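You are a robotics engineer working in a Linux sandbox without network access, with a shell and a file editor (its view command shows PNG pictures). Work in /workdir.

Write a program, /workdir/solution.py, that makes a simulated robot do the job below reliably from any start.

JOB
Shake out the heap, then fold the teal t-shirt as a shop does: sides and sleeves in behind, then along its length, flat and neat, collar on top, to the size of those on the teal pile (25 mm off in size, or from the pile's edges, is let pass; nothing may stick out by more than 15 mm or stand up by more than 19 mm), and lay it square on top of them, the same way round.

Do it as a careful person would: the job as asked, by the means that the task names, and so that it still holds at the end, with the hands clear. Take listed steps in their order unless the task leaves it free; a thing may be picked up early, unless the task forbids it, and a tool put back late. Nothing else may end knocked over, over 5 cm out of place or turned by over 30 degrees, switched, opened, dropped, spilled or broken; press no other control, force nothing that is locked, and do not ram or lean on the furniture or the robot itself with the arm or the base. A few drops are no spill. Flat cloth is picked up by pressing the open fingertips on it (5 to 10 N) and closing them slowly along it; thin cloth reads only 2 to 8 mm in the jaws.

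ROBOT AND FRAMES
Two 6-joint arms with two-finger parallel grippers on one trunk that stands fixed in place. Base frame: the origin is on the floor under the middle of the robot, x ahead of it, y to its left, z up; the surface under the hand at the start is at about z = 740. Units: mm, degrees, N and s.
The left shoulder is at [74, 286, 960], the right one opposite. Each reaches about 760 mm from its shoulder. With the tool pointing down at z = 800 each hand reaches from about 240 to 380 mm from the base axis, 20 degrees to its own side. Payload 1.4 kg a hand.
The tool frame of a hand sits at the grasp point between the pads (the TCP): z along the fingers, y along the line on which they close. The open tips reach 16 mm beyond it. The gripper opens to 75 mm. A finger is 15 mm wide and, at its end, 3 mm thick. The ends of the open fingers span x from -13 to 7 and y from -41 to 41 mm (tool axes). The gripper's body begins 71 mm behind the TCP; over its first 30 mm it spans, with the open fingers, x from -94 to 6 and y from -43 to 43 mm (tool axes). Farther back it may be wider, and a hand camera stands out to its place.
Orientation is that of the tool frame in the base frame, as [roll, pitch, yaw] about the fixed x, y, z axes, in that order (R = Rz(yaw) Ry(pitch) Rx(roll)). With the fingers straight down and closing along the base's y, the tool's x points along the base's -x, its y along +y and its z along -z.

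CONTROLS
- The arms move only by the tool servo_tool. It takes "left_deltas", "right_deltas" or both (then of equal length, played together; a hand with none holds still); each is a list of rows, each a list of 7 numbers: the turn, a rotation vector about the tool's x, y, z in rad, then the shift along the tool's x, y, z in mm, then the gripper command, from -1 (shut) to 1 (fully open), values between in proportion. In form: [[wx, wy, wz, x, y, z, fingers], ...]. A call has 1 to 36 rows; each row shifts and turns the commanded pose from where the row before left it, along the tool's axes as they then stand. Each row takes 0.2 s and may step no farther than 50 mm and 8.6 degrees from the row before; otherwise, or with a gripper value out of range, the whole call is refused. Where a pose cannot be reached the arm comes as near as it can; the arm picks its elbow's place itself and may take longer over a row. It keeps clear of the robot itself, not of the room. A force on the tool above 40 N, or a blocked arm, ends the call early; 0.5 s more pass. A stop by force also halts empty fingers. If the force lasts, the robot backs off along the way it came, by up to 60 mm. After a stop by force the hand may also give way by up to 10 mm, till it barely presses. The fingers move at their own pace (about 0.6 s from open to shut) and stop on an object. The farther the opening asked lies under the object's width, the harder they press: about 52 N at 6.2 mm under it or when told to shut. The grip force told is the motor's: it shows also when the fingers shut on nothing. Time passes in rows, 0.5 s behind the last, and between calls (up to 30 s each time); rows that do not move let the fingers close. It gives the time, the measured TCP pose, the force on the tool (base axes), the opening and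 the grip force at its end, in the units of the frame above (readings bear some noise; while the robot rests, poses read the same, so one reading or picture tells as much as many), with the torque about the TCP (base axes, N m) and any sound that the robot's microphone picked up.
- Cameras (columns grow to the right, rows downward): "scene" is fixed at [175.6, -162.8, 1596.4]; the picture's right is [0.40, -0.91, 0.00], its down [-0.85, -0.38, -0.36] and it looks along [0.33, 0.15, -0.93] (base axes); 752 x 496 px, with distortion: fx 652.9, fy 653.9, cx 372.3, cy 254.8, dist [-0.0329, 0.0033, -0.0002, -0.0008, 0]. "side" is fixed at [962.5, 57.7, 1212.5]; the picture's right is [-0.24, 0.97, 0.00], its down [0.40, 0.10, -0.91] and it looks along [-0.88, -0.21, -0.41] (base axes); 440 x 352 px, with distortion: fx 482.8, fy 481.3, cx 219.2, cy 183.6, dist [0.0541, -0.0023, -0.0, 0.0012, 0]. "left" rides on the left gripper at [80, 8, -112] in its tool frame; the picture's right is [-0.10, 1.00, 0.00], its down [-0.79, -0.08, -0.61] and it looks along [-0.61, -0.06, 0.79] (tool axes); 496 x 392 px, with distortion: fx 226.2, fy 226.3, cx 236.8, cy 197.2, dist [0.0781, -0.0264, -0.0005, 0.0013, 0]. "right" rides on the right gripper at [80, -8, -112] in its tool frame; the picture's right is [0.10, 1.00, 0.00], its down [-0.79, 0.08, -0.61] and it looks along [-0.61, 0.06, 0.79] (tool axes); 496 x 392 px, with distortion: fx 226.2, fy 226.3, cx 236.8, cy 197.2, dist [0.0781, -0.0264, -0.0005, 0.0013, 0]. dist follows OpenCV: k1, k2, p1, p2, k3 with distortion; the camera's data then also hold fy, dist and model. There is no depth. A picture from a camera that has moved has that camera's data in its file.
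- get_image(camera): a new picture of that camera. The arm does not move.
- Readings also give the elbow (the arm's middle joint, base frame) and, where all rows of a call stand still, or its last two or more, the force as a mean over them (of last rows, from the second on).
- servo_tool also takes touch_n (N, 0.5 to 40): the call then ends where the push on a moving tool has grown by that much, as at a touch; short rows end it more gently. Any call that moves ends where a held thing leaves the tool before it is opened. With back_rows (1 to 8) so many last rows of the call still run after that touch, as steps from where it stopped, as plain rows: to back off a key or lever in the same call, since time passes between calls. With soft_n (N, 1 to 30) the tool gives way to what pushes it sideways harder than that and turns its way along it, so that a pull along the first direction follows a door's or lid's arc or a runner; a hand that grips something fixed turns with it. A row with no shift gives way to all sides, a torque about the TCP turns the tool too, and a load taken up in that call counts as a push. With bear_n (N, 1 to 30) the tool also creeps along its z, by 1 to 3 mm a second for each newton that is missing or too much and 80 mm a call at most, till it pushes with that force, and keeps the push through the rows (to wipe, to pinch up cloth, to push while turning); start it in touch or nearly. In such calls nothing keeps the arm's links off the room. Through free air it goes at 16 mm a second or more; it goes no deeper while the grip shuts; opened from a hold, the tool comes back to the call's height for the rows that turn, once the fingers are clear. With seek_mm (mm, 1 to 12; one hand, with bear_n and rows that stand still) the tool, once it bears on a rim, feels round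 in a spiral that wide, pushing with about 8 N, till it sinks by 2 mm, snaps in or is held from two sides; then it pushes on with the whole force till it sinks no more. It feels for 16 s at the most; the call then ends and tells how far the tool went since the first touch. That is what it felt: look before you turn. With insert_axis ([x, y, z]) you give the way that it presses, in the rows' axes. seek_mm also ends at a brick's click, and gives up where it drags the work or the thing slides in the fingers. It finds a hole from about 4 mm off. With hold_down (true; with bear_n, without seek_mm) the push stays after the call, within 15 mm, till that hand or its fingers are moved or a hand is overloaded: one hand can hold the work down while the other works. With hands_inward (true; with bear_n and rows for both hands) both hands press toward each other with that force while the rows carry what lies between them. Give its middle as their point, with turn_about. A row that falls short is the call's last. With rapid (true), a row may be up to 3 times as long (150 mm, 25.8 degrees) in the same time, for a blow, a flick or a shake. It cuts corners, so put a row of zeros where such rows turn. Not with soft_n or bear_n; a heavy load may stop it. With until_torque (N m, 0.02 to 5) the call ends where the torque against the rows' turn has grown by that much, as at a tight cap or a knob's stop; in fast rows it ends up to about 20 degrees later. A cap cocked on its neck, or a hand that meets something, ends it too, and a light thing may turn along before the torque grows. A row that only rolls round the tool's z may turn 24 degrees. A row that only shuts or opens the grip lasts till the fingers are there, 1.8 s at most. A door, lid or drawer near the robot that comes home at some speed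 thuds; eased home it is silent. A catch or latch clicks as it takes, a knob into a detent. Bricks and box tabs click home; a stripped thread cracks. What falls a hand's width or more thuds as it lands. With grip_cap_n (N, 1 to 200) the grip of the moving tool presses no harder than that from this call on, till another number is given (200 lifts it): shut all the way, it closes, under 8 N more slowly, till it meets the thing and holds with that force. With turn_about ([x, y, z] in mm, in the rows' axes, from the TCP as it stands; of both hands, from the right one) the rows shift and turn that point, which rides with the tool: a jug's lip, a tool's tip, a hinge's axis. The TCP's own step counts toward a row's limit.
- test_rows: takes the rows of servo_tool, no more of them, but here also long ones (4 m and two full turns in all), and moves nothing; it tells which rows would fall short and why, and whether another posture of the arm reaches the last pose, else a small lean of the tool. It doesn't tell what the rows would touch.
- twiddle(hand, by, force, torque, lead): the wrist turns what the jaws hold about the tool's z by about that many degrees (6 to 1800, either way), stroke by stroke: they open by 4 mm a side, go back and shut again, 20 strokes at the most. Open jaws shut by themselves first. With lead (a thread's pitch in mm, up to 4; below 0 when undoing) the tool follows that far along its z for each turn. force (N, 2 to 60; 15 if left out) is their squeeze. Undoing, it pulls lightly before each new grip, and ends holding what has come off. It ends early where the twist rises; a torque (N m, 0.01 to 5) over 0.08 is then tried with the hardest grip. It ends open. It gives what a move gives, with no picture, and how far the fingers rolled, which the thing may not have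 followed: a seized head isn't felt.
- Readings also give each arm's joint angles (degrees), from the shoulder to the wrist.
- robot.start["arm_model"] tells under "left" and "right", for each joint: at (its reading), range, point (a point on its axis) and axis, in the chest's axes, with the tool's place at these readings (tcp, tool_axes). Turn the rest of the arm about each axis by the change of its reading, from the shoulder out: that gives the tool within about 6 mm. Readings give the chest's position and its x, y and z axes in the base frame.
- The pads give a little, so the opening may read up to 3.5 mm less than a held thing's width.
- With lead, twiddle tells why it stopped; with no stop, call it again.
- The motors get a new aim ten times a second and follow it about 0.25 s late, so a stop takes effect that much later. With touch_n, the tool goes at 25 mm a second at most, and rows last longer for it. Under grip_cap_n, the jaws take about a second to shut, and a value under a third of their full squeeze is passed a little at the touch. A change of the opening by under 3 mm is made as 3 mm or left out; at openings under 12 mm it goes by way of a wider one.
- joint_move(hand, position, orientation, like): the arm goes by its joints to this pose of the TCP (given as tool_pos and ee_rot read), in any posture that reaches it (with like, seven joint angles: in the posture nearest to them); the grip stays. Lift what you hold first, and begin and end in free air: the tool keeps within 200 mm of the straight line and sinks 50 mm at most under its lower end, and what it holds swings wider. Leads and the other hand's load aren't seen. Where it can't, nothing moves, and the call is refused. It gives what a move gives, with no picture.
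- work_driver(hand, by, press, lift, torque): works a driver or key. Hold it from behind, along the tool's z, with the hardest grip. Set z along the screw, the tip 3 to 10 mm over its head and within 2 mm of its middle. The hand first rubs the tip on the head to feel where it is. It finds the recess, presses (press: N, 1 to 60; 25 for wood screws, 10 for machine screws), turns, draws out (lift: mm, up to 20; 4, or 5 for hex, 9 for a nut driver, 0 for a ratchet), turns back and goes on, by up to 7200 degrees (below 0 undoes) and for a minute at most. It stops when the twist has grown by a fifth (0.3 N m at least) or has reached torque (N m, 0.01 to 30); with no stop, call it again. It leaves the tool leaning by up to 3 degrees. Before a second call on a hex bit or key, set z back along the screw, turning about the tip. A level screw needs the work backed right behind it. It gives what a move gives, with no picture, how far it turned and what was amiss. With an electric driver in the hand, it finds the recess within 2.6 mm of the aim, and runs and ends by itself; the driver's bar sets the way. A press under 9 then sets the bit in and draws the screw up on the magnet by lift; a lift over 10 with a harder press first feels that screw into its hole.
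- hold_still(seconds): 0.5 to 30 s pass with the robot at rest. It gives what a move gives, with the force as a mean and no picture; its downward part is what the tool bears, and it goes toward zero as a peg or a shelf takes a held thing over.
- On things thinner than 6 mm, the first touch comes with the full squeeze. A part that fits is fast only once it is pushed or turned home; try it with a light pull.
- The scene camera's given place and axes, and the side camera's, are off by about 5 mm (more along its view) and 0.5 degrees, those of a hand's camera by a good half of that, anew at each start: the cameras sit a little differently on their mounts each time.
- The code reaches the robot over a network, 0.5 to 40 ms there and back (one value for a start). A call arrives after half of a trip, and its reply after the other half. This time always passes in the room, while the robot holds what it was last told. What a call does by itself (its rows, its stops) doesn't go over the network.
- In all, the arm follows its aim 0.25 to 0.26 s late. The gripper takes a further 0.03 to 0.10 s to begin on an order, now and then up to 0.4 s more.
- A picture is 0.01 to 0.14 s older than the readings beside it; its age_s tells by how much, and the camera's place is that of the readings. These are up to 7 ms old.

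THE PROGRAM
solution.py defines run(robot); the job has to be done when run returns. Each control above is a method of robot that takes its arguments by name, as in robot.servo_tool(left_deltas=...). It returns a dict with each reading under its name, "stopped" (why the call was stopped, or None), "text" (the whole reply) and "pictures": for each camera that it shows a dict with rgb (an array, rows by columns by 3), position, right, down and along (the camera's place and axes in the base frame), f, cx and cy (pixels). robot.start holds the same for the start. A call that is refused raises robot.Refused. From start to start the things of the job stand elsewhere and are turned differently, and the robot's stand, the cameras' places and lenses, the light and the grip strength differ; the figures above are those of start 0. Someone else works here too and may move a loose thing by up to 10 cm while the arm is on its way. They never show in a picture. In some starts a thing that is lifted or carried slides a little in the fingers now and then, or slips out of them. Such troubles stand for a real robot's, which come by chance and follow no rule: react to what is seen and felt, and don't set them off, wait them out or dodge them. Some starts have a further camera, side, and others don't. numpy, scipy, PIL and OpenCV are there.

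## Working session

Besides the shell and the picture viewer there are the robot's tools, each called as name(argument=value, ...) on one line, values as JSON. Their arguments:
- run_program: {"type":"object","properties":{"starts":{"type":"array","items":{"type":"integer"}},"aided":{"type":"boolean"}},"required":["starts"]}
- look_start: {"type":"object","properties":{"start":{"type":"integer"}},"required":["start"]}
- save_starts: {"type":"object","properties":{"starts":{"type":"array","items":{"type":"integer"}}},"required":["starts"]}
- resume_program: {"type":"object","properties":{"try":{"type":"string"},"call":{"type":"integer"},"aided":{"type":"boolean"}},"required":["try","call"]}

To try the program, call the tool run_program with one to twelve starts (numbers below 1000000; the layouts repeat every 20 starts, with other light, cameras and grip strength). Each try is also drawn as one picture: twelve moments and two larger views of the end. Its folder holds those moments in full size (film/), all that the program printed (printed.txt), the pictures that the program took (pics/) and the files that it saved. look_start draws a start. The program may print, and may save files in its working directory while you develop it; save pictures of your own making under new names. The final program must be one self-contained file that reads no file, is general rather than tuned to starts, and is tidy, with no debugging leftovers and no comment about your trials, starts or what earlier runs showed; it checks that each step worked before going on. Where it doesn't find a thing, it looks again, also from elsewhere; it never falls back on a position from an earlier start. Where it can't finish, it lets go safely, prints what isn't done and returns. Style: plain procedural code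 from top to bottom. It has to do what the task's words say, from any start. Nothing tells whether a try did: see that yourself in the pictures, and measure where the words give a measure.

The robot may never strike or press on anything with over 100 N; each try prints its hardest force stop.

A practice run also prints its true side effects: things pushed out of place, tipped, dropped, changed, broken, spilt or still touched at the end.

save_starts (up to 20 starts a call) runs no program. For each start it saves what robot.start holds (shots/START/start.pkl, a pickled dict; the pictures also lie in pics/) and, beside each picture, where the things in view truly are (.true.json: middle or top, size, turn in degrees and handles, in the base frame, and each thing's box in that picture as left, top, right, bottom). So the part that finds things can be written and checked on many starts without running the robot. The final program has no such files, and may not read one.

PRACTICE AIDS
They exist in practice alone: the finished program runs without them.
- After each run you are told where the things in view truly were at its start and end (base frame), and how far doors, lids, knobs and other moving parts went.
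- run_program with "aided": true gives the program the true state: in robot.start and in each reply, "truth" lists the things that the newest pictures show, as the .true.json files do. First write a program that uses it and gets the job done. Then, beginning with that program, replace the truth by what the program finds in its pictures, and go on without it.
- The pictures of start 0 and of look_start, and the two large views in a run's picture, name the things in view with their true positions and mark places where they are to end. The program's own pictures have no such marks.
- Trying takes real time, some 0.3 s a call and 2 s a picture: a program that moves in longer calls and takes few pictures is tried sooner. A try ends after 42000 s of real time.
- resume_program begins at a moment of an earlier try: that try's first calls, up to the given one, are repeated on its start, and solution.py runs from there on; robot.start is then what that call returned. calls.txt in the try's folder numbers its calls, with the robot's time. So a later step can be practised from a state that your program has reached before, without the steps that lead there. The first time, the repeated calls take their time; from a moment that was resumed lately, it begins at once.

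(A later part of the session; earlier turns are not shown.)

```bash
cd /workdir; cat w/parts/d_shirt.py
```

```text
from c_hands import *
# ---------------------------------------------------------------- finding the shirt

# The shirt's own frame starts in the middle of its hem; x runs across it, and the collar lies towards -y.
HALF_OUTLINE = -np.array([(231, 0), (238, 395), (283, 377), (357, 482), (323, 532), (213, 607),
                          (93, 657), (78, 673), (50, 658), (20, 652)], float)
OUTLINE = np.vstack([HALF_OUTLINE, HALF_OUTLINE[::-1] * (-1, 1), HALF_OUTLINE[:1]])
CUFF = HALF_OUTLINE[3]   # the near sleeve's outermost tip
FOLD = 139.0   # from the middle to a side fold
SHOULDER, NECK, COLLAR = -637.0, -652.0, -673.0   # where the shirt ends: at a side fold, in the middle, and at most
BOTH_LAYERS = (2.7, 2.45, 2.45)   # the jaws read more than this when they hold front and back together


def largest_patch(field):
    labels, count = ndimage.label(ndimage.binary_opening(field > 0.5, iterations=2))
    sizes = np.bincount(labels.ravel())[1:]
    if not count or sizes.max() * CELL ** 2 < 1500:
        raise Trouble("the shirt is not in sight")
    return ndimage.binary_fill_holes(ndimage.binary_dilation(labels == 1 + sizes.argmax(), iterations=3, mask=field > 0.5))


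def cloth_on_table(pictures, z=TABLE_Z + 3):
    """A map that is 1 on the shirt, 0 on the bare table and nan where neither is seen; and the shirt's cells."""
    field = chart(pictures, "cloth", z, past_pile=True)
    field = np.where(ndimage.binary_opening(np.isnan(field), iterations=3), np.nan, np.nan_to_num(field))   # thin shadows
    shirt = largest_patch(field)
    return np.where(shirt, np.fmax(field, ndimage.binary_erosion(shirt, iterations=2)), field), shirt


def heap_on_table():
    """The cells that the shirt covers in every view, so that its height adds nothing to its outline."""
    pictures = look()
    views = [in_picture(picture, "cloth", MAP_XY, TABLE_Z + 6) for picture in pictures]
    views.append(np.where(np.abs(MAP_XY[..., 1] + 40) < 240,
                          in_picture(take_picture("scene"), "cloth", MAP_XY, TABLE_Z + 6), np.nan))
    return largest_patch(np.where(inside(MAP_XY, world["board"], BOARD_SIZE, -10), 0, np.fmin.reduce(views)))


def outermost_tip(shirt, origin):
    """The shirt's tip that is farthest from origin: where to pinch it, and the way that it points."""
    points = MAP_XY[shirt]
    tip = points[np.linalg.norm(points - origin, axis=1).argmax()]
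    direction = bearing(tip - points[np.linalg.norm(points - tip, axis=1) < 60].mean(0))
    tip = points[np.linalg.norm(points - tip, axis=1) < 25].mean(0)
    return tip, direction


def piece(wanted, outline=OUTLINE):
    points, normals = beads(outline, 8)
    keep = wanted(*points.T)
    return points[keep], normals[keep]


# Pieces of the outline on the side that is nearer to the robot.
HEM_PIECE = piece(lambda x, y: (x < 20) & (y > -220))
SHOULDER_PIECE = piece(lambda x, y: (x < 85) & (y < -590))
NECK_PIECE = piece(lambda x, y: (x > -120) & (y < -610))
# The chest with one sleeve, by how it is turned when the shirt is laid out from the other sleeve and the hem.
CHEST_PIECES = {-46: piece(lambda x, y: (x < 90) & (y < -300)), -134: piece(lambda x, y: (x > -90) & (y < -300))}
# The collar's end of the shirt once its sides are folded in.
CHEST_END = tuple(map(np.vstack, zip(piece(lambda x, y: (np.abs(x) < FOLD) & (y < -600)),
                                     beads(np.array([(-FOLD, -450), (-FOLD, SHOULDER)]), 8),
                                     beads(np.array([(FOLD, SHOULDER), (FOLD, -450)]), 8))))
# The hands' ways over the second fold: a share of their distance from it, a step towards the hem, and a height.
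# The sleeve goes first, and so low that it rolls over as a whole; lifted high, its free corner would flop back.
PAGE_TURN = {"left": ((-1, 0, 8), (-0.9, 0, 25), (-0.45, 0, 58), (0.2, 0, 72), (0.75, 0, 50), (1, 0, 20)),
             "right": ((-1, 0, 8), (-0.84, 8, 40), (-0.58, 25, 55), (-0.29, 40, 60),
                       (0, 45, 70), (0.34, 42, 100), (0.64, 28, 100), (0.9, 6, 66), (1.04, -3, 27))}
LEEWAY = 25.0   # how far the folded shirt may be off the pile's size and edges
PAST_HEM = 33.0   # how far beyond the hem the shoulders are laid
ABOVE_CREASE = 99.0   # how far the print's orange bars then are from the crease
# Side by side the hands lean inward; to reach far, they also tip ahead: heading inward, lean and roll.
UPRIGHT, TIPPED = (90, 27, 0), (42, 43, -57)


def fit(field, outline, pose, tolerance=5):
    """Settles a piece of the outline on the map; gives its pose and the share of it that fits."""
    pose, off = settle(field, *outline, pose)
    borne = inside(placed(outline[0], pose), world["table"], TABLE_SIZE, 10)
    return pose, np.mean(borne & (np.abs(off) < tolerance)) / max(borne.mean(), 0.7)


def search(field, outline, turns, tolerance=5):
    poses = best_poses(slopes_of(field, tolerance + 1), *outline, turns)
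    return max((fit(field, outline, pose, tolerance) for pose in poses[:5]), key=lambda found: found[1])


def traced(shirt, pose, wanted):
    """A piece of the outline that the shirt has now, in the frame of pose."""
    rim = max(cv2.findContours(shirt.astype(np.uint8), cv2.RETR_EXTERNAL, cv2.CHAIN_APPROX_NONE)[0], key=len)
    rim = ndimage.gaussian_filter1d(MAP_ORIGIN + CELL * rim[:, 0, ::-1], 2, axis=0, mode="wrap")
    return piece(wanted, local(rim[::3], pose))


def follow(field, outline, pose):
    """Finds a traced outline again, near the pose where it should be now."""
    seen, share = search(field, outline, pose[2] + np.arange(-15, 16, 3), 8)
    print("follow", pose, seen, share)
    return seen if share > 0.35 and np.linalg.norm(seen - pose) < 120 else pose


def edge_at(field, pose, start, end, reach=45):
    """How far the cloth's edge lies outside of a line in the frame of pose; outside is on the line's right."""
    points, normals = beads(np.array([start, end], float), 8)
    off = edge_offsets(lambda p: on_map(field, p), placed(points, pose), turned(normals, pose[2]), reach, 0.3)
    if np.isfinite(off).mean() < 0.3:
        raise Trouble("an edge of the shirt is not where it should be")
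    return np.nanmedian(off)


def shows_print(pictures, pose):
    chest = placed(np.mgrid[-70:71:5, -530:-420:5].reshape(2, -1).T, pose)
    share = np.mean(on_map(chart(pictures, "teal", TABLE_Z + 3), chest) < 0.4)
    print("print", share)
    return share > 0.025


# ---------------------------------------------------------------- room on the table

def on_table(points, margin):
    return inside(points, world["table"], TABLE_SIZE, margin).all()


def choose_bed():
    """Where the shirt is to lie once its sides are folded: collar to the right, on the table and in reach."""
    return np.array([445.0, max(y for y in range(100, 291, 5) if y == 100 or on_table((790, y), 0)), 0.0])


def make_room():
    """Slides the board to the right till it is clear of the bed, but well on the table and still in reach."""
    def effort(x):
        return max(reach("right", (x, y - BOARD_SIZE[1] / 2)), 570) + 0.3 * abs(x - world["home"][0])

    collar = world["bed"][1] + COLLAR
    y = collar - 55 - BOARD_SIZE[1] / 2
    x = min((x for x in range(250, 700, 5) if on_table((x, y), 90)), key=effort)
    move_board(np.array([x, y, 0.0]),
               lambda pose: placed(rectangle(*BOARD_SIZE), pose)[:, 1].max() < collar - 28 and pose[0] < x + 35)


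# ---------------------------------------------------------------- from a heap to a flat shirt

def across(direction, hand, spot):
    """The heading at which the jaws shut along a direction."""
    outward = bearing(spot - shoulder(hand)[:2]) / 2
    return outward + wrap(2 * (direction + 90 - outward)) / 2


def pinch_tip(hand, shirt, origin):
    spot, direction = outermost_tip(shirt, origin)
    pinch({hand: spot}, {hand: across(direction, hand, spot)}, least=(1.8, 1.4, 1.0), deeper=-10 * unit(direction))


def raised(hand, height):
    return at_height(tip_of(hand), max(tip_of(hand)[2], TABLE_Z + height))


def hold_up(middle, length, height, rolled=(0, 0)):
    """Raises the cloth between the hands, level and taut; gives its length."""
    carry({hand: [raised(hand, 90), (450, middle + SIDE[hand] * length / 2, TABLE_Z + height)] for hand in HANDS},
          dict.fromkeys(HANDS, 0), 60, 0.3, rolled=rolled)
    return pull_taut()


def take_heap():
    """Takes the shirt by its outermost tip, with the right hand if that reaches it; or back from the pile."""
    if world.pop("on pile", False):
        pinch({"right": placed((100, 0), world["pile"])}, {"right": -30}, firmness=0.3, level=PILE_Z)
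        carry({"right": [raised("right", 400)]}, firmness=0.1)
        return
    shirt = heap_on_table()
    middle = MAP_XY[shirt].mean(0)
    shirt &= np.minimum(reach("left", MAP_XY), reach("right", MAP_XY)) < 680
    shirt &= inside(MAP_XY, world["table"], TABLE_SIZE, 15) & (MAP_XY[..., 0] > 250)
    spot, _ = outermost_tip(shirt, middle)
    pinch_tip("right" if reach("right", spot) < max(650, reach("left", spot)) else "left", shirt, middle)


def hand_over():
    """The left hand trails the shirt to the right, where the right hand takes the same tip."""
    retire(["right"])
    carry({"left": [raised("left", 160), (420, 170, 1400), (420, 140, 1100), (420, -150, TABLE_Z + 50),
                    (420, -200, TABLE_Z + 15)]}, {"left": -45}, 60, 0.1)
    let_go(["left"])
    retire(["left"])
    pinch_tip("right", heap_on_table(), (420, 370))


def shake_out(middle):
    """Shakes the shirt from the right hand, and takes the trailing corner with the left; gives their distance."""
    for z in (1390, 1180):
        retire(["left"])
        carry({"right": [raised("right", 160), (400, -60, 1300), (380, -100, 1530)]}, {"right": 35}, 60, 0.1)
        shake(["right"], (-20, 105, -15))
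        carry({"right": [(390, -180, z + 100), (410, -330, z), (430, -450, z - 170)]}, {"right": -10}, 45, 0.1)
        trail = np.where(MAP_XY[..., 1] > -280, chart(peek("left", (405, -40)), "cloth", TABLE_Z + 3), 0)
        if (trail > 0.5).sum() * CELL ** 2 > 3000:
            pinch_tip("left", largest_patch(trail), (430, -640))
            return hold_up(middle, min(gap(), 630), 550)
    raise Trouble("the shirt does not hang down from the hand")


def lay_away(middle, length, start, far, height, lead=0.0):
    """Sweeps the shirt between the hands away over the table, so fast that what hangs down trails and lands flat.

    The hands stay level for the share of the way that lead gives, which keeps the lower edge from tucking under."""
    def first_in_reach(choices, z):
        x = next((x for x in choices if all(awkwardness(hand, np.array([x, lanes[hand], TABLE_Z + z]), 0, 0.3, roll=rolls[hand]) < 8
                                            for hand in HANDS)), choices[-1])
        print("lay", x, z, length)
        return x, TABLE_Z + z

    lanes = {hand: middle + SIDE[hand] * (length + 16) / 2 for hand in HANDS}
    ends = np.array([first_in_reach(range(290, 450, 10), start), first_in_reach(range(far, 700, -5), height)])
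    for shares, pace in (((0,), 40), ((0, 0, 0.17, 0.34, 0.51, 0.66, 0.78, 0.87, 0.93, 0.97, 1), 140)):
        way = ends[0] + np.c_[shares, np.interp(shares, (lead, 1), (0, 1))] * (ends[1] - ends[0])
        carry({hand: [(x, lanes[hand], z) for x, z in way] for hand in HANDS}, dict.fromkeys(HANDS, 0), pace, 0.3)


def take_shoulders():
    """Regrips till the hands hold a sleeve and the opposite corner, lays the chest out, and takes it by the shoulders.

    The chest has to land on its face; if it does not, the hands change ends."""
    middle = max(y for y in range(-200, 31, 5) if on_table((740, y + 375), 0))
    for attempt in range(10):
        if "right" not in holding:
            hand_over()
        length = shake_out(middle)
        print("diagonal", length)
        if length < 735:   # not yet a sleeve and the opposite corner
            let_go(["left" if length > 600 and attempt % 2 == 0 else "right"])
            continue
        shake(HANDS, (-130, 0, 0))
        lay_away(middle, length, 490, 725, 75)
        let_go(["right"])
        pictures = peek("right", (410, middle - 130))
        field, _ = cloth_on_table(pictures)
        pose, share, turn = max(((*search(field, outline, range(turn - 15, turn + 16, 3), 14), turn)
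                                 for turn, outline in CHEST_PIECES.items()), key=lambda found: found[1])
        print("sleeve", pose, share)
        if share > 0.45 and abs(pose[2] - turn) < 12 and not shows_print(pictures, pose):
            let_go(["left"])
            retire(HANDS)
            neck, _ = fit(field, NECK_PIECE, pose)
            print("neck", neck, _, placed((FOLD, SHOULDER), neck) - placed((FOLD, SHOULDER), pose))
            seam = placed(np.linspace((-206, -595), (-115, -632), 10), pose)
            spot = next((spot for spot in seam if reach("left", spot) <= 635 and on_table(spot, 12)), seam[-1])
            pinch({"left": spot, "right": placed((170, -609), neck)}, {"left": max(turn, -108), "right": turn + 154},
                  0.35, 2, 22, (2.4, 2.4, 1), 8 * unit(turn + 90))
            return
    raise Trouble("the shirt would not open")


def take_one_side():
    """Shakes the shirt by its shoulders, so that front and back hang true, and takes the hem below the right hand."""
    middle = world["bed"][1] - 230
    width = hold_up(middle, 365, 690, (-70, -55))
    print("shoulders", width)
    shake(HANDS, (-110, 0, 0))
    devrun.snap()
    lay_away(middle, width, 645, 800, 250, 0.3)
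    carry({"left": [(755, middle + 60, TABLE_Z + 110)], "right": [(775, min(middle - 300, -330), TABLE_Z + 160)]}, pace=50, firmness=0.3)
    let_go(["left"])
    retire(["left"])
    devrun.snap()
    _, shirt = cloth_on_table(peek("left", (405, middle - 90)))
    corner = outermost(shirt, np.zeros(3), (-1, -1), (200, middle - 330), (560, middle))
    y = min(corner[1] + 98, middle - width / 2 + 95)
    edge = outermost(shirt, np.zeros(3), (-1, 0), (200, y - 8), (560, y + 8))
    print("corner", corner, edge, middle - width / 2)
    pinch({"left": edge + (22, 0)}, {"left": -12}, 0.35, 2, least=BOTH_LAYERS, deeper=(16, 0))


# ---------------------------------------------------------------- folding

def fold_first_side():
    """Lifts the shirt by the two ends of a side's fold line, so that this side drops, and lays it out with that on top."""
    middle = world["bed"][1] + SHOULDER / 2
    length = hold_up(middle, 565, 580, (-65, 108))   # the right hand rolls the long way round, as the shirt has turned over
    print("side", length)
    shake(HANDS, (-110, 0, 0))
    devrun.snap()
    lay_away(middle, length, 540, 790, 45)
    devrun.snap()
    let_go(HANDS)
    retire(HANDS)


def outermost(shirt, pose, way, low, high):
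    """The shirt's last point in one direction, within a box; all in the frame of pose."""
    points = local(MAP_XY[shirt], pose)
    points = points[((points > low) & (points < high)).all(1)]
    if not len(points):
< truncated lines 294-374 >
...ftward, 0), len(poses)), 30, -0.2)


def centred(field, pose, stations):
    """A pose set midway between the side folds, as they lie at two places along the shirt."""
    low, high = (placed((np.mean(side_edges(field, pose, y)), y), pose) for y in stations)
    return moved(np.array([*high, wrap(bearing(low - high) - 90)]), (0, -stations[1]))


def find_strip(field):
    """The shirt's pose as its chest and as its lower half show it, once its sides are folded in."""
    pose, share = search(field, CHEST_END, range(-78, -17, 3), 8)
    print("end", pose, share)
    if share < 0.5:
        raise Trouble("the sides are not folded in neatly")
    chest = centred(field, pose, (-450, -590))
    return chest, centred(field, centred(field, chest, (-330, -480)), (-150, -330))


def find_print(pictures, hem, z=TABLE_Z):
    """How far the print's orange bars are from the crease, and their slant; None unless both are in view."""
    devrun.keep(pictures)
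    grid = np.moveaxis(np.mgrid[-100:101:2, -330:-50], 0, -1)
    orange = on_map(chart(pictures, "wood", z + 25), placed(grid, hem)) > 0.5
    labels, _ = ndimage.label(ndimage.binary_closing(orange, np.ones((3, 13))))
    bars = labels == 1 + np.bincount(labels.ravel(), minlength=2)[1:].argmax()
    x, y = grid[np.arange(len(grid)), bars.argmax(1)][bars.any(1)].T
    if 48 < len(x) < 72:
        slant, y = np.polyfit(x[5:-10] - x.mean(), y[5:-10], 1)
        with suppress(Trouble):
            return 80 + edge_at(chart(pictures, "teal", z + 12), hem, (-110, y - 80), (110, y - 80), 60), slant


def fold_length():
    """Rolls the chest over onto the hem's half, so low that the sleeves cannot drop out.

    The arms are too short for one stroke: half way they press down and draw the whole shirt round and nearer."""
    def tip(hand, pose, y, z, outward=0):
        return at_height(placed((lanes[hand] - outward * SIDE[hand], y + leads[hand]), pose), TABLE_Z + z)

    def headings(style, pose):
        return {hand: pose[2] + 90 - style[0] * SIDE[hand] for hand in HANDS}

    def go(style, *steps):
        carry({hand: [tip(hand, *step) for step in steps] for hand in HANDS}, headings(style, steps[-1][0]), 28,
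              lean=style[1], rolled=style[2:] * 2)
        devrun.snap(("side", "scene"))

    def middle():
        return np.mean([tip_of(hand, read=True)[:2] for hand in HANDS], axis=0)

    def farthest(last, z, most):
        for y in np.arange(last, SHOULDER + 200, -5):
            if all(awkwardness(hand, tip(hand, hem, y, z), headings(TIPPED, hem)[hand], 1, *TIPPED[1:]) < most for hand in HANDS):
                break
        return y

    def draw(poses, y):
        go(TIPPED, (hem, y, -10))
        held = local(middle(), hem)
        go(UPRIGHT, *[(pose, y, -9, 2.5 * step) for step, pose in enumerate(poses)])   # leaning wrists give way inward
        ease_off(HANDS)
        picture = take_picture("scene")
        devrun.keep([picture])
        seen = follow(in_picture(picture, "cloth", MAP_XY, TABLE_Z + 10), outline, moved(np.r_[middle(), -90], -held))
        return np.r_[seen[:2], bearing(seen[:2] - middle()) - bearing(-held)]

    field, shirt = cloth_on_table(look(), TABLE_Z + 9)
    chest, hem = find_strip(field)
    outline = traced(shirt, hem, lambda x, y: y > -200)
    lane = np.ptp(side_edges(field, chest, -590)) / 2 - 25
    lanes, leads = {hand: -SIDE[hand] * lane for hand in HANDS}, dict.fromkeys(HANDS, 0)
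    ends = {hand: SHOULDER - edge_at(field, chest, (x - 8, SHOULDER), (x + 8, SHOULDER)) for hand, x in lanes.items()}
    print("lane", lane, ends, chest, hem)
    pinch({hand: tip(hand, chest, ends[hand] + 11 + 2 * SIDE[hand], 0)[:2] for hand in HANDS}, headings(UPRIGHT, chest),
          0.2, 3, UPRIGHT[1], (1.75, 1.5, 1), 5 * unit(chest[2] + 90))
    lanes = {hand: local(tip_of(hand, read=True)[:2], chest)[0] for hand in HANDS}
    y = farthest(-320, -10, 5)
    go(UPRIGHT, (chest, SHOULDER + 35, 30), (chest, SHOULDER + 75, 58))
    go(TIPPED, (chest, SHOULDER + 140, 62), (hem, y, 62))
    pivot = (-40, -100)
    spare = placed(pivot, hem)[0] - pivot[1] + (SHOULDER + y) / 2 - max(near_edge(0) - 55, 155)
    drawn = moved(hem, (0, spare / unit(hem[2])[1]))
    hem = draw([pivoted(drawn, pivot, turn) for turn in np.linspace(hem[2], -92, 7)], y)
    print("stroke", lanes, y, drawn, hem)
    y = -40
    go(TIPPED, (hem, local(middle(), hem)[1] + 10, 54), (hem, -170, 70), (hem, -110, 85), (hem, y, 108))
    for gain in (1.5, 2):   # the crease moves half as far as the hands
        distance, slant = find_print([take_picture("scene")], hem) or (ABOVE_CREASE + (y + 30 - PAST_HEM) / 2, 0)
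        print("overlap", y, distance, np.degrees(slant))
        leads = {hand: leads[hand] + SIDE[hand] * np.clip(0.55 * slant * lane, -12, 12) for hand in HANDS}
        y = farthest(y + 30 + max(0, gain * (ABOVE_CREASE - distance)), 27, 10) - 30
        go(TIPPED, (hem, y, 120))
    print("overlap", y, leads)
    go(TIPPED, (hem, y + 20, 70, -4), (hem, y + 30, 27, -4))
    print("overlap", find_print([take_picture("scene")], hem))
    let_go(HANDS)
    retire(HANDS)


def find_packet(pictures):
    """The folded shirt's pose, in the middle of its crease and with x towards the collar; its width there; its outline."""
    field, shirt = cloth_on_table(pictures, TABLE_Z + 12)
    pose = centred(field, boxed(shirt, range(50, 131)), (-60, -280))
    pose = moved(pose, (0, edge_at(field, pose, (100, 0), (-100, 0))))
    packet = pose - (0, 0, 90)
    sides = np.array([side_edges(field, pose, y, 12) for y in range(-30, -300, -20)])
    distance, _ = find_print(pictures, moved(packet, (250, 0)) - (0, 0, 90)) or (0, 0)
    print("packet", packet, distance, _, sides.T.round().astype(int).tolist())
    width = np.median(np.ptp(sides, axis=1)) + 8   # it spreads when it is patted flat
    if (np.ptp(sides, axis=0).max() > 28 or np.ptp(sides) > PILE_SIZE[1] + LEEWAY
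            or max(abs(width - PILE_SIZE[1]), abs(distance + 4 - ABOVE_CREASE)) > LEEWAY):
        raise Trouble("the shirt is not folded neatly to the size of the pile")
    return packet, np.ptp(sides[0]), traced(shirt, packet, lambda x, y: x > 30)


def scoop(packet, width):
    """Slips a finger of each hand under the folded shirt, from the sides and near the crease, and grips it there.

    Gives where each hand holds it, in its own frame, and at what height that hand felt the table."""
    spots = {hand: placed((35, SIDE[hand] * (width / 2 + 12)), packet) for hand in HANDS}
    hover(spots, {hand: packet[2] - 60 * SIDE[hand] for hand in HANDS}, 0.2, 0.5, 63, 90, 40)
    shift(dict.fromkeys(HANDS, (0, 0, -37)), rows=3)
    grips = {hand: np.array([35, SIDE[hand] * width / 2, TABLE_Z - 16 + (measured(hand) - aim[hand][0])[2]]) for hand in HANDS}
    steer(grips, packet, [(0, 12, 17), (2, -16, 17)], pace=10)
    for hand in HANDS:   # a finger that has jammed on the table is raised a little
        grips[hand][2] += 5 * (np.linalg.norm(measured(hand) - aim[hand][0]) > 20)
    steer(grips, packet, [(2, -16, 17), (5, -44, 17)], pace=10)
    shift(dict.fromkeys(HANDS, (0, 0, 0)), grip=-1)
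    holding.update(HANDS)
    for hand in HANDS:
        grips[hand][:2] = local(tip_of(hand, read=True)[:2], packet) + (-6, 14 * SIDE[hand])
    print("grips", grips)
    return grips


def steer(grips, pose, steps, pace=25, heading=60, lean=63):
    """Moves the hands to their grips on a folded shirt at this pose, and by steps ahead, outward and up from there."""
    paths = {hand: [grip + np.multiply(step, (1, SIDE[hand], 1)) for step in steps] for hand, grip in grips.items()}
    carry({hand: [at_height(placed(point[:2], pose), point[2]) for point in path] for hand, path in paths.items()},
          {hand: pose[2] - heading * SIDE[hand] for hand in grips}, pace, 0.5, lean=lean)
    devrun.snap(("side", "scene"))


def release(grips, pose, height, heading=60, lean=63):
    """Draws the lower fingers out from under the folded shirt, each while the other hand keeps it in place."""
    def draw_out(hand):
        holding.discard(hand)
        shift({hand: (0, 0, 0)}, grip=-0.2)
        steer({hand: grips[hand]}, pose, [(-8, 55, height + 8), (8, 68, height + 60)], 25, heading, lean)

    draw_out("right")
    shift({"right": (0, 0, 0)}, grip=-1)
    steer({"right": grips["right"]}, pose, [(5, -15, height + 55), (5, -15, height - 2)], 30, heading, min(lean, 45))
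    draw_out("left")
    steer({"right": grips["right"]}, pose, [(5, -15, height + 60)], 30, heading, min(lean, 45))
    steer(grips, np.array([380, pose[1], 0]), [(0, 90, 280)], 60, heading, 30)
    retire(HANDS)


def push_away():
    """Slides the folded shirt to the back of the table, so that the board fits in before it."""
    packet, width, _ = find_packet(look())
    if abs(packet[1]) > 55 or abs(packet[2]) > 7:
        centre = placed((120, 0), packet)
        lever = np.clip(125 ** 2 * np.radians(packet[2]) * centre[1] / (centre[1] ** 2 + 100), -100, 60)
        slide("left" if centre[1] > 0 else "right", (160 + lever, 0), np.linspace(packet, (packet[0], 0, 0), 3), 0, 1)
        packet, width, _ = find_packet(look())
    goal = moved(packet, (min(636, near_edge(0) + TABLE_SIZE[0] - 345) - packet[0], 0))
    if goal[0] - packet[0] > 35:
        grips = scoop(packet, width)
        steer(grips, packet, [(0, 0, 6)], 12)
        steer(grips, goal, [(0, 0, 6)])
        release(grips, goal, 0)


def fetch_board(packet):
    """Pushes the board round the folded shirt's corner till it lies before the crease."""
    def in_line(pose):
        return pose[1] > packet[1] - 450 and placed(rectangle(*BOARD_SIZE), pose)[2, 0] < packet[0] - 5

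    goal = moved(packet * (1, 1, 0), (-BOARD_SIZE[0] / 2 - 22, -3))
    move_board(moved(goal, (-25, -300)), in_line)
    move_board(goal)


def draw_onto_pile(packet, width):
    """Draws the folded shirt onto the pile, crease first, and so high that it hangs smooth and drags nothing along."""
    end = moved(world["pile"], (-PILE_SIZE[0] / 2 - 4, -7))   # the hands lag, and the left one tugs as it leaves
    grips = scoop(packet, width)
    steer(grips, packet, [(0, 0, 40), (-25, 2, 100)], 20)
    world["on pile"] = True
    steer(grips, end, [(302, 2, 195), (222, 2, 245)])
    steer(grips, end, [(152, 2, 245)], 25, 65, 55)
    steer(grips, end, [(85, 2, 172), (35, 2, 112)], 25, 70, 30)
    steer(grips, end, [(12, 2, 90), (0, 2, 62)], 20, 70, 30)
    release(grips, end, 52, 70, 30)


def stack():
    """Brings the board before the folded shirt, and the shirt onto the pile."""
    pictures = look()
    find_board(pictures)
    packet, width, outline = find_packet(pictures)
    fetch_board(packet)
    pictures = look()
    find_board(pictures)
    draw_onto_pile(follow(cloth_on_table(pictures, TABLE_Z + 12)[0], outline, packet), width)


def pat_flat():
    """Pats the shirt's side folds down on the pile with open fingers, which spread a little to keep its top smooth."""
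    def spot(hand, x, y):
        return placed((x, y * SIDE[hand]), world["pile"])

    stations = (-128, -90, -20, 50, 90)
    hover({hand: spot(hand, stations[0], 112) for hand in HANDS},
          {hand: world["pile"][2] - UPRIGHT[0] * SIDE[hand] for hand in HANDS}, 1, 1, UPRIGHT[1], height=112)
    for x in stations:
        devrun.judge()
        carry({hand: [at_height(spot(hand, x, y), PILE_Z + z) for y, z in ((112, 65), (118, -1), (121, -1), (121, 65))]
               for hand in HANDS}, pace=40, lean=UPRIGHT[1])
    retire(HANDS)


def check_pile():
    """Checks that all cloth lies within the pile's edges, with the print on top and the right way round."""
    pictures = look()
    cloth = local(MAP_XY[largest_patch(chart(pictures, "cloth", PILE_Z + 17))], world["pile"])
    beyond = np.r_[cloth.max(0), -cloth.min(0)] - np.tile(PILE_SIZE, 2) / 2
    distance, _ = find_print(pictures, moved(world["pile"], (64, 0)) - (0, 0, 90), PILE_Z) or (0, 0)
    print("pile", beyond, distance, _)
    devrun.judge()
    if beyond.max() > LEEWAY or abs(distance - ABOVE_CREASE) > LEEWAY:
        raise Trouble("the shirt does not lie square on the pile")


def put_board_back():
    """Slides the board to where it stood; if the pile has slipped on it, the two share the difference."""
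    move_board(moved(world["home"], -local(world["pile"][:2], world["board"]) / 2))
    devrun.judge()


# ---------------------------------------------------------------- the job

def clear_hands():
    """Takes empty hands out of the way, then lowers what is held onto the table and lets go of it."""
    def withdraw(hands):
        for step in (let_go, retire, set_anew):
            for hand in hands:
                with suppress(Trouble, robot.Refused):
                    step([hand])

    withdraw([hand for hand in HANDS if hand not in holding])
    with suppress(Trouble, robot.Refused):
        if any(tip_of(hand)[2] > TABLE_Z + 140 for hand in holding):
            carry({hand: [(470, -50 + 160 * SIDE[hand] * (len(holding) - 1), TABLE_Z + 110)] for hand in holding},
                  dict.fromkeys(holding, 0), 60, 0.1, rolled=(0, 0))
    withdraw(sorted(holding))


def attempt(*steps):
    """Takes the steps in turn; tells whether all of them worked."""
    for step in steps:
        try:
            adrift.update(HANDS)   # many small steps add up to a few mm
            step()
            devrun.mark(step.__name__)
        except (Trouble, robot.Refused) as trouble:
            print(f"{step.__name__}: {trouble}")
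            clear_hands()
            return False
    return True


def insist(step, times=2):
    return any(attempt(step) for _ in range(times))


def wake(machine):
    """Takes the robot over and brings its hands to where they rest."""
    global robot
    robot = machine
    readings.update(robot.start)
    for hand in HANDS:
        aim[hand] = [measured(hand), None, -1.0]
        adopt_measured(hand)
    with suppress(Trouble, robot.Refused):
        go_to_rest(HANDS, {hand: joints_for(hand, at_height(aim[hand][0], max(aim[hand][0][2], 1000)), aim[hand][1])
                           for hand in HANDS})


def fold_and_stack():
    """One go at the whole job, from the shirt as it lies; tells whether it is seen to be done."""
    if not (attempt(make_room, take_heap, take_shoulders, take_one_side)
            and attempt(fold_first_side, fold_second_side, swing_round, fold_length)
            and insist(push_away) and insist(stack)):
        return False
    attempt(pat_flat)
    return insist(check_pile)


def run(robot):
    wake(robot)
    if not insist(find_bearings, 3):
        print("Not done: the shirt is untouched, as the table and the pile were not found.")
        return
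    world["home"], world["bed"] = world["board"], choose_bed()
    if not any(fold_and_stack() for _ in range(6)):
        print("Not done: the shirt does not lie neatly folded on the pile.")
    if not insist(put_board_back):
        print("Not done: the pile is not back in its place.")
```

```bash
cd /workdir; sed -n 290,378p w/parts/d_shirt.py
```

```text
    """The shirt's last point in one direction, within a box; all in the frame of pose."""
    points = local(MAP_XY[shirt], pose)
    points = points[((points > low) & (points < high)).all(1)]
    if not len(points):
        raise Trouble("the shirt does not lie spread out")
    return points[points @ way > (points @ way).max() - 4].mean(0)


def find_flat_shirt():
    """Maps the spread shirt; gives its pose as the hem and as the near shoulder show it."""
    pictures = look()
    field, shirt = cloth_on_table(pictures)
    (hem, hem_share), (top, top_share) = (search(field, outline, range(-21, 22, 3)) for outline in (HEM_PIECE, SHOULDER_PIECE))
    print("inspect", hem, hem_share, top, top_share)
    skewed = np.linalg.norm(placed((0, NECK), top) - placed((0, NECK), hem)) > 90
    if min(hem_share, top_share) < 0.55 or skewed or shows_print(pictures, top):
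        raise Trouble("the shirt does not lie flat on its face")
    return field, shirt, hem, top


def fold_second_side():
    """Turns the near side and its sleeve over like a page, about a line parallel to the first fold."""
    field, shirt, hem, top = find_flat_shirt()
    body = np.array([*hem[:2], bearing(hem[:2] - placed((0, NECK), top)) - 90])
    far = [(FOLD + 10 + edge_at(field, body, (FOLD + 10, y - 60), (FOLD + 10, y + 60)), y) for y in (-100, -500)]
    corner = outermost(shirt, hem, (-1, 1), (-300, -150), (0, 50))
    cuff = placed(outermost(shirt, body, (-1, 0), (-450, -560), (0, -400)), body)
    print("fold", far, "slack", placed(CUFF, body) - cuff, body)
    if np.linalg.norm(placed(CUFF, body) - cuff) > 30:
        raise Trouble("the first side is not folded in neatly")
    far = placed(far, body)
    strip = moved(np.array([*far[0], bearing(far[0] - far[1]) - 90]), (-FOLD, 100))
    pinch({"left": placed(corner + (-2, -14), hem), "right": cuff + (10, -20)},
          {"left": hem[2] - 90, "right": top[2] + 102}, 0.1)
    drawn = strip - (0, 0, np.degrees(max(0, placed((0, -500), strip)[0] - 660) / 500))
    print("strip", strip, drawn)
    arcs = {}
    for hand in HANDS:
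        radius, y = local(tip_of(hand, read=True)[:2], strip) + (FOLD, 2 * SIDE[hand])
        arcs[hand] = [at_height(placed((-share * radius - FOLD, y + aside), drawn), TABLE_Z + z) for share, aside, z in PAGE_TURN[hand]]
    carry({hand: arc[:1] for hand, arc in arcs.items()}, pace=20)
    carry({"right": arcs["right"][1:-5]}, {"right": strip[2] + 20}, 30, 3, rolled=(0, -60))
    devrun.snap(("side", "scene"))
    carry({hand: arc[-5:] for hand, arc in arcs.items()}, {"left": strip[2], "right": strip[2] - 15}, 35, 3, rolled=(-90, -90))
    holding.clear()
    shift(dict.fromkeys(HANDS, (0, 0, 0)), grip=0.1)
    carry({"left": [tip_of("left") + (45, 0, z) for z in (0, 180)], "right": [tip_of("right") + (25, 0, z) for z in (12, 180)]},
          pace=25, firmness=0.3)
    retire(HANDS)


def side_edges(field, pose, y, span=30):
    """Where the two side folds are, around y in the frame of pose."""
    return (-FOLD - edge_at(field, pose, (-FOLD, y + span), (-FOLD, y - span)),
            FOLD + edge_at(field, pose, (FOLD, y - span), (FOLD, y + span)))


def boxed(shirt, turns):
    """The pose of the smallest rectangle round the cloth, in the middle of its end towards +y."""
    turn = min(turns, key=lambda turn: np.ptp(turned(MAP_XY[shirt], -turn), axis=0).prod())
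    x, y = turned(MAP_XY[shirt], -turn).T
    return np.array([*turned(((x.min() + x.max()) / 2, y.max()), turn), turn])


def near_edge(y):
    """Where the table begins, at this distance to the side."""
    return next(x for x in range(100, 600) if on_table((x, y), 0))


def swing_round():
    """Swings the collar end towards the robot, as far as the table goes, so that both hands reach the shoulders."""
    field, shirt = cloth_on_table(look(), TABLE_Z + 5)
    poses = [centred(field, boxed(shirt, range(-20, 21)), (-100, -500))]
    print("widths", [np.ptp(side_edges(field, poses[0], y)) for y in (-60, -300, -550)])
    while len(poses) < 20:
        pose = pivoted(poses[-1], (0, -160), poses[-1][2] - 4)
        corner = placed((-FOLD, SHOULDER), pose)
        if corner[0] < 238 or not on_table(corner, 0):
            break
        poses.append(pose)
    # The hem is to stay on the table, but the left hand cannot reach under the right arm.
    room = TABLE_SIZE[1] / 2 - local(placed((-FOLD, 0), poses[-1]), world["table"])[1]
    leftward = max(min(room, 0), -150 - placed((-FOLD, SHOULDER), poses[-1])[1])
    print("swing", poses[-1], leftward)
    slide("right", (-105, -500), poses + np.linspace(0, (0, leftward, 0), len(poses)), 30, -0.2)


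def centred(field, pose, stations):
    """A pose set midway between the side folds, as they lie at two places along the shirt."""
```

```bash
cd /workdir; cat w/parts/c_hands.py
```

```text
from b_see import *
# ---------------------------------------------------------------- working with the fingertips

FINGER = 14.0   # from the grasp point to where cloth is held, along the fingers
SLANT = 0.55   # how far off square the board can be pushed
# The hand's camera, body and wrist: where they are on the tool, how far the robot's beam keeps them off, and their girth.
BULKY_PARTS = (((80, 0, -112), (201, 490, 892), 30), ((-44, 0, -100), (252, 540, 1060), 55), ((-44, 0, -166), (0, 0, 0), 55))
SWIVELS, TILTS = np.meshgrid(np.arange(-90, 91, 5.0), np.arange(-51, 124, 3.0), indexing="ij")


def tip_of(hand, read=False):
    """Where the fingertips are told to be, or where they are read to be, corrected."""
    axes = Rotation.from_euler("xyz", readings[hand + "_ee_rot"], degrees=True).as_matrix()
    position, axes = true_pose(hand, joints_for(hand, *((measured(hand), axes) if read else aim[hand][:2])))
    return position + FINGER * axes[:, 2]


def stance(hand):
    """Heading and tilt of the tool, as it is told to be."""
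    axes = true_pose(hand, joints_for(hand, *aim[hand][:2]))[1]
    heading = wrap(bearing(axes[:, :2] @ unit(90 + rolls[hand] * SIDE[hand])) - 90)
    return heading, np.degrees(np.arctan2(axes[:2, 2] @ unit(heading), -axes[2, 2]))


def clear_of_shelf(place, girth):
    """Furniture may stand a hand's width beyond the table's left end."""
    return local(place, world["table"])[..., 1] < TABLE_SIZE[1] / 2 + 60 - girth


def options(hand, tip, heading, firmness=1.0, lean=0, roll=0, finger=FINGER):
    """Joint angles and awkwardness of every stance that puts the fingertips here; inf where none does."""
    axes = tool_axes(heading + SWIVELS, TILTS, -roll * SIDE[hand])
    joints = true_joints(hand, tip - finger * axes[..., 2], axes)
    room = np.minimum(joints - JOINT_LOW, JOINT_HIGH - joints)
    clear = room.min(-1) > 0
    for corner, gap in (((100, 0, -112), 22), ((-94, 0, -71), 18), ((0, 50, -75), -8), ((0, -50, -75), -8)):
        place = at_height(tip, max(tip[2], TABLE_Z + 6)) + axes @ np.subtract(corner, (0, 0, finger))
        clear &= place[..., 2] > gap + np.where(inside(place[..., :2], world["pile"], PILE_SIZE, -12), PILE_Z, TABLE_Z)
    tool, axes = pose_for(hand, joints)
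    clear &= reach(hand, (tool - axes @ (44.4, 0, 166.2))[..., :2]) > 80   # the wrist keeps off the turntable's axis
    elbow = shoulder(hand)[:2] + np.moveaxis((20 + 324 * unit(joints[..., 1])[1]) * unit(joints[..., 0]), 0, -1)
    clear &= clear_of_shelf(elbow, 50)
    for part, keep_out, girth in BULKY_PARTS:
        place = tool + axes @ part
        clear &= (np.abs(place) > keep_out).any(-1) & clear_of_shelf(place[..., :2], girth)
        clear &= np.linalg.norm(place - shoulder(hand), axis=-1) > 76 + girth
    cost = firmness * (SWIVELS / 20) ** 2 + ((TILTS - lean) / (12 if lean else 50)) ** 2
    cost += (np.maximum(0, 10 - room) ** 2).sum(-1) / 60
    return joints, np.where(clear, cost, np.inf)


def awkwardness(hand, tip, heading=0.0, firmness=1.0, lean=0, roll=0):
    return options(hand, tip, heading, firmness, lean, roll)[1].min()


def postures(hand, tips, turns, firmness, start=None):
    """The smoothest and least awkward joint angles along a path of the fingertips; a turn is heading, lean and roll."""
    def change(swivel, tilt):
        return ((SWIVELS - swivel) / 5) ** 2 + ((TILTS - tilt) / 6) ** 2

    totals, choices = [], []
    total = np.zeros(SWIVELS.shape) if start is None else change(start[0] - turns[0][0], start[1])
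    steps = -np.add.outer(np.arange(-3, 4) ** 2, (np.arange(-6, 7) / 2) ** 2)
    for tip, (heading, lean, roll) in zip(tips, turns):
        joints, cost = options(hand, tip, heading, firmness, lean, roll)
        total = ndimage.grey_erosion(total, structure=steps, mode="nearest") + cost
        if not np.isfinite(total.min()):
            raise Trouble(f"the {hand} hand cannot reach {np.round(tip)}")
        totals.append(total)
        choices.append(joints)
    path, onward = [], 0
    for total, joints in zip(totals[::-1], choices[::-1]):
        best = np.unravel_index((total + onward).argmin(), total.shape)
        onward = change(SWIVELS[best], TILTS[best])
        path.append(joints[best])
    return path[::-1]


def carry(paths, headings=None, pace=45, firmness=1.0, lean=0, rolled=()):
    """Moves the fingertips together along lines of points, turning evenly to the given headings and rolls."""
    rolled = rolls | dict(zip(HANDS, rolled))
    corners = {hand: np.array([tip_of(hand), *path], float) for hand, path in paths.items()}
    legs = np.max([np.linalg.norm(np.diff(points, axis=0), axis=1) for points in corners.values()], axis=0)
    turn = max(abs(heading - stance(hand)[0]) for hand, heading in headings.items()) if headings else 0
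    counts = np.ceil(np.maximum(legs / pace, turn / 8 * legs / (legs.sum() + 1e-6))).clip(1).astype(int)
    routes = {}
    for hand, points in corners.items():
        tips = np.vstack([np.linspace(a, b, count + 1)[1:] for a, b, count in zip(points, points[1:], counts)])
        heading, tilt = stance(hand)
        turns = np.linspace((heading, tilt if lean else 0, rolls[hand]),
                            (headings[hand] if headings else heading, lean, rolled[hand]), len(tips) + 1)
        routes[hand] = postures(hand, tips, turns[1:], firmness, (heading, tilt))
    rolls.update(rolled)
    sweep(routes, 140)


def shift(moves, grip=None, rows=1):
    """Small moves of the hands that leave their turn as it is."""
    play({hand: [(aim[hand][0] + np.array(move) * k / rows, aim[hand][1]) for k in range(1, rows + 1)]
          for hand, move in moves.items()}, grip)


def ease_off(hands):
    """Takes the push off hands that press on the table, so that they do not spring aside when they rise."""
    shift({hand: measured(hand) - aim[hand][0] for hand in hands}, rows=2)


def retire(hands):
    """Takes empty hands up and back to where they rest."""
    go_to_rest(hands, {hand: joints_for(hand, *aim[hand][:2]) - (0, 25 * (aim[hand][0][2] < 1000), 0, 0, 0, 0) for hand in hands})


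def peek(hand, spot, offsets=(-90, 90)):
    """Pictures of the table before and behind a spot, by the camera of an empty hand."""
    pictures = []
    for offset in offsets:
        joints, cost = options(hand, at_height(np.add(spot, (offset, 0)), TABLE_Z), 0, 3, finger=320)
        sweep({hand: [joints[np.unravel_index(cost.argmin(), cost.shape)]]}, grip=-1, rest=1)
        pictures.append(take_picture(hand))
    return pictures


def hover(spots, headings, grip, firmness, lean=0, roll=0, height=18):
    """Brings open hands from above to just over their spots."""
    routes = {}
    for hand, spot in spots.items():
        tips = [at_height(spot, TABLE_Z + height + above) for above in (112, 52, 0)]
        routes[hand] = postures(hand, tips, [(headings[hand], lean, roll)] * 3, firmness)
        rolls[hand] = roll
    sweep({hand: route[:2] for hand, route in routes.items()}, grip=grip)
    sweep({hand: route[2:] for hand, route in routes.items()}, pace=30)


def give(hand, spot):
    """How far the soft arm gives way, outward and upward, for each newton that it presses on the table."""
    return at_height(0.55 * unit(bearing(spot - shoulder(hand)[:2])), 1) * reach(hand, spot) ** 2 / 100000


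def press(spots, level, force=8):
    """Lowers the fingertips onto their spots till they bear on a top at this level with about this force."""
    unloaded, paths = {}, {}
    for hand, spot in spots.items():
        unloaded[hand] = readings[hand + "_contact_force"][2]
        touch = aim[hand][0] + at_height(0.7 * (spot - tip_of(hand, read=True)[:2]).clip(-10, 10), level - 4 - tip_of(hand)[2])
        paths[hand] = [(place, aim[hand][1]) for place in ((aim[hand][0] + touch) / 2, touch,
                                                           *(touch - np.outer((0.3, 0.65), force * give(hand, spot))))]
    play(paths)
    excess = {hand: np.clip(readings[hand + "_contact_force"][2] - unloaded[hand] - force, -4, 6) for hand in spots}
    if max(map(abs, excess.values())) > 2:
        shift({hand: excess[hand] * give(hand, spot) for hand, spot in spots.items()})


def pinch(spots, headings, opening=0.4, firmness=1.0, lean=0, least=(1.0, 1.0, 1.0), deeper=(0, 0), level=TABLE_Z):
    """Presses the open fingertips on the cloth and shuts them across the heading.

    Each try has to leave at least so many mm in the jaws; the next one is wider, and deeper in the cloth."""
    hover(spots, headings, opening, firmness, lean, height=18 if level == TABLE_Z else level - TABLE_Z + 45)
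    for enough in least:
        try:
            press(spots, level)
        except Trouble:   # a hard first touch has stopped the hands
            press(spots, level)
        shift(dict.fromkeys(spots, (0, 0, 0)), grip=-1)
        holding.update(hand for hand in spots if readings[hand + "_grip_width"] > enough)
        spots = {hand: spot + deeper for hand, spot in spots.items() if hand not in holding}
        if not spots:
            return
        opening += 0.1
        shift(dict.fromkeys(spots, (0, 0, 0)), grip=opening)
        shift({hand: (0, 0, level + 35 - tip_of(hand)[2]) for hand in spots}, rows=3)
        shift({hand: at_height(spot - tip_of(hand)[:2], 0) for hand, spot in spots.items()})
    raise Trouble("the fingers did not pick up the cloth")


def let_go(hands):
    """Opens the hands and draws them up."""
    holding.difference_update(hands)
    shift({hand: (0, 0, 0) for hand in hands}, grip=0.1)
    carry({hand: [at_height(tip_of(hand), max(tip_of(hand)[2] + 30, TABLE_Z + 200))] for hand in hands}, pace=40, firmness=0.3)


def gap():
    return np.linalg.norm(tip_of("left", read=True) - tip_of("right", read=True))


def pull_taut():
    """Moves the hands apart till the cloth between them holds them back; gives its length."""
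    across = tip_of("left") - tip_of("right")
    across /= np.linalg.norm(across)
    while gap() < 860:
        strain = np.linalg.norm(tip_of("left") - tip_of("right")) - gap()
        if strain > 30:
            return gap()
        carry({hand: [tip_of(hand) + (50 - strain) / 2 * SIDE[hand] * across] for hand in HANDS}, firmness=0.3)
    raise Trouble("the hands do not hold the same cloth")


def shake(hands, stroke, times=2):
    carry({hand: [tip_of(hand) + np.array(stroke) * out for out in (1, 1, 0, 0) * times] for hand in hands},
          pace=140, firmness=0.3)


def slide(hand, spot, poses, heading, opening):
    """Slides cloth through poses under the fingertips; the spot and the heading are in its own frame."""
    hover({hand: placed(spot, poses[0])}, {hand: poses[0][2] + heading}, opening, 3, height=35)
    carry({hand: [at_height(placed(spot, poses[0]), TABLE_Z - 7)]}, pace=15, firmness=3)
    spot = local(tip_of(hand, read=True)[:2], poses[0])
    carry({hand: [at_height(placed(spot, pose), TABLE_Z - 7) for pose in poses[1:]]}, {hand: poses[-1][2] + heading}, 32, 3)
    shift({hand: at_height(placed(spot, poses[-1]) - tip_of(hand, read=True)[:2], 0)})
    ease_off([hand])
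    carry({hand: [tip_of(hand) + z * UP for z in (50, 180)]})
    retire([hand])


def moved(pose, step):
    """A pose shifted along its own axes."""
    return np.array([*placed(step, pose), pose[2]])


def pivoted(pose, pivot, turn):
    """A pose swung about one of its own points till it has this turn."""
    return moved(np.array([*placed(pivot, pose), turn]), np.negative(pivot))


def push_lines(board, goal):
    """Where a fingertip may start, meet the board's long edge and end, to push it to the goal and turn it on the way."""
    ahead, aside = local(goal[:2], board)
    if abs(aside) < 20 < abs(ahead):   # lengthwise it can only be moved in a zigzag
        ahead, aside = ahead / 2, np.copysign(ahead / 2 / SLANT, -200 - board[1])
    side, turn = np.sign(aside), np.clip(np.radians(goal[2] - board[2]) / abs(aside), -0.0022, 0.0022)
    way = np.array([np.clip(ahead / abs(aside) + side * turn * BOARD_SIZE[1] / 2, -SLANT, SLANT), side])
    contact = -way * (BOARD_SIZE[1] / 2 + 3) + (BOARD_SIZE[1] / 2 * turn * aside / np.expm1(abs(aside) / 215), 0)
    overhang = max(0, (-side * local(placed(PILE_SIDES, world["pile"]), board)[:, 1]).max() - BOARD_SIZE[1] / 2)
    for nearer in range(0, 201, 20):
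        yield side, *placed(contact - (nearer, 0) + np.outer([-16 - overhang, 0, min(abs(aside) + 16, 260 - nearer)], way), board)


def skim(hand, start, end, heading, lean):
    """Moves the fingertips along a line just over the table: lower they would jam on it, higher ride over the board."""
    length, way, pile = np.linalg.norm(end - start), unit(bearing(end - start)), world["pile"]
    z, lowest, unloaded = TABLE_Z - 3, np.inf, readings[hand + "_contact_force"][2]
    for gone in np.unique(np.minimum((0, 8, 18, 32, 55, 85, 120, 160, 205, 255, length), length)):
        world["pile"] = pile + at_height(way * max(gone - 16, 0), 0)
        carry({hand: [at_height(start + way * gone, z)]}, {hand: heading}, 15, 5, lean)
        height = tip_of(hand, read=True)[2]
        print("skim", gone, height, z, np.array(stance(hand)))
        if height > np.clip(lowest + 5, TABLE_Z + 8.5, TABLE_Z + 22):
            raise Trouble("the fingertips have got onto the board")
        lowest = min(lowest, height)
        pressed = (readings[hand + "_contact_force"][2] - unloaded - 2) * give(hand, tip_of(hand)[:2])[2]
        z = min(z + np.clip(TABLE_Z + 4 - height, -6, 3) + np.clip(pressed, 0, 5), TABLE_Z + 5)


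def pushes_in_reach(board, goal):
    """The hand, line and stance of every push that can be made, best first; where it can, the hand leans away from the pile."""
    for side, start, contact, end in push_lines(board, goal):
        hand = "left" if start[1] + end[1] > -150 else "right"
        points = (*np.linspace(start + 4 * unit(bearing(start - end)), contact, 6), end)
        for heading, lean, roll, most in ((board[2] + 90 * side, 20, -90 * side * SIDE[hand], 3), (board[2], 0, 0, 8)):
            if all(awkwardness(hand, at_height(point, TABLE_Z - 3), heading, 5, lean, roll) < most for point in points):
                yield hand, start, end, heading, lean, roll
    raise Trouble("the board's edge is out of reach")


def push_board(hand, start, end, heading, lean, roll):
    """One push with shut fingers."""
    back = 8 * unit(bearing(start - end))
    hover({hand: start}, {hand: heading}, -1, 5, lean, roll)
    with suppress(Trouble):   # the next push makes up for one that ends early
        skim(hand, start, end, heading, lean)
    shift({hand: measured(hand) - aim[hand][0] + at_height(back, 8)}, rows=2)
    carry({hand: [at_height(tip_of(hand)[:2] - back, TABLE_Z + 190)]}, firmness=3, lean=lean)
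    retire([hand])


def move_board(goal, good=lambda pose: False):
    """Pushes the board towards a goal till it is seen in a good place; a push that was in vain is not repeated."""
    in_vain = 0
    for _ in range(12):
        board = world["board"]
        if good(board) or np.abs(local(goal[:2], board)).max() <= 20:
            return
        print('board', board, 'goal', goal)
        push_board(*next(islice(pushes_in_reach(board, goal), in_vain, None)))
        find_board(look())
        in_vain = in_vain + 1 if np.linalg.norm(world["board"] - board) < 4 else 0
    raise Trouble("the board would not slide to its place")
```

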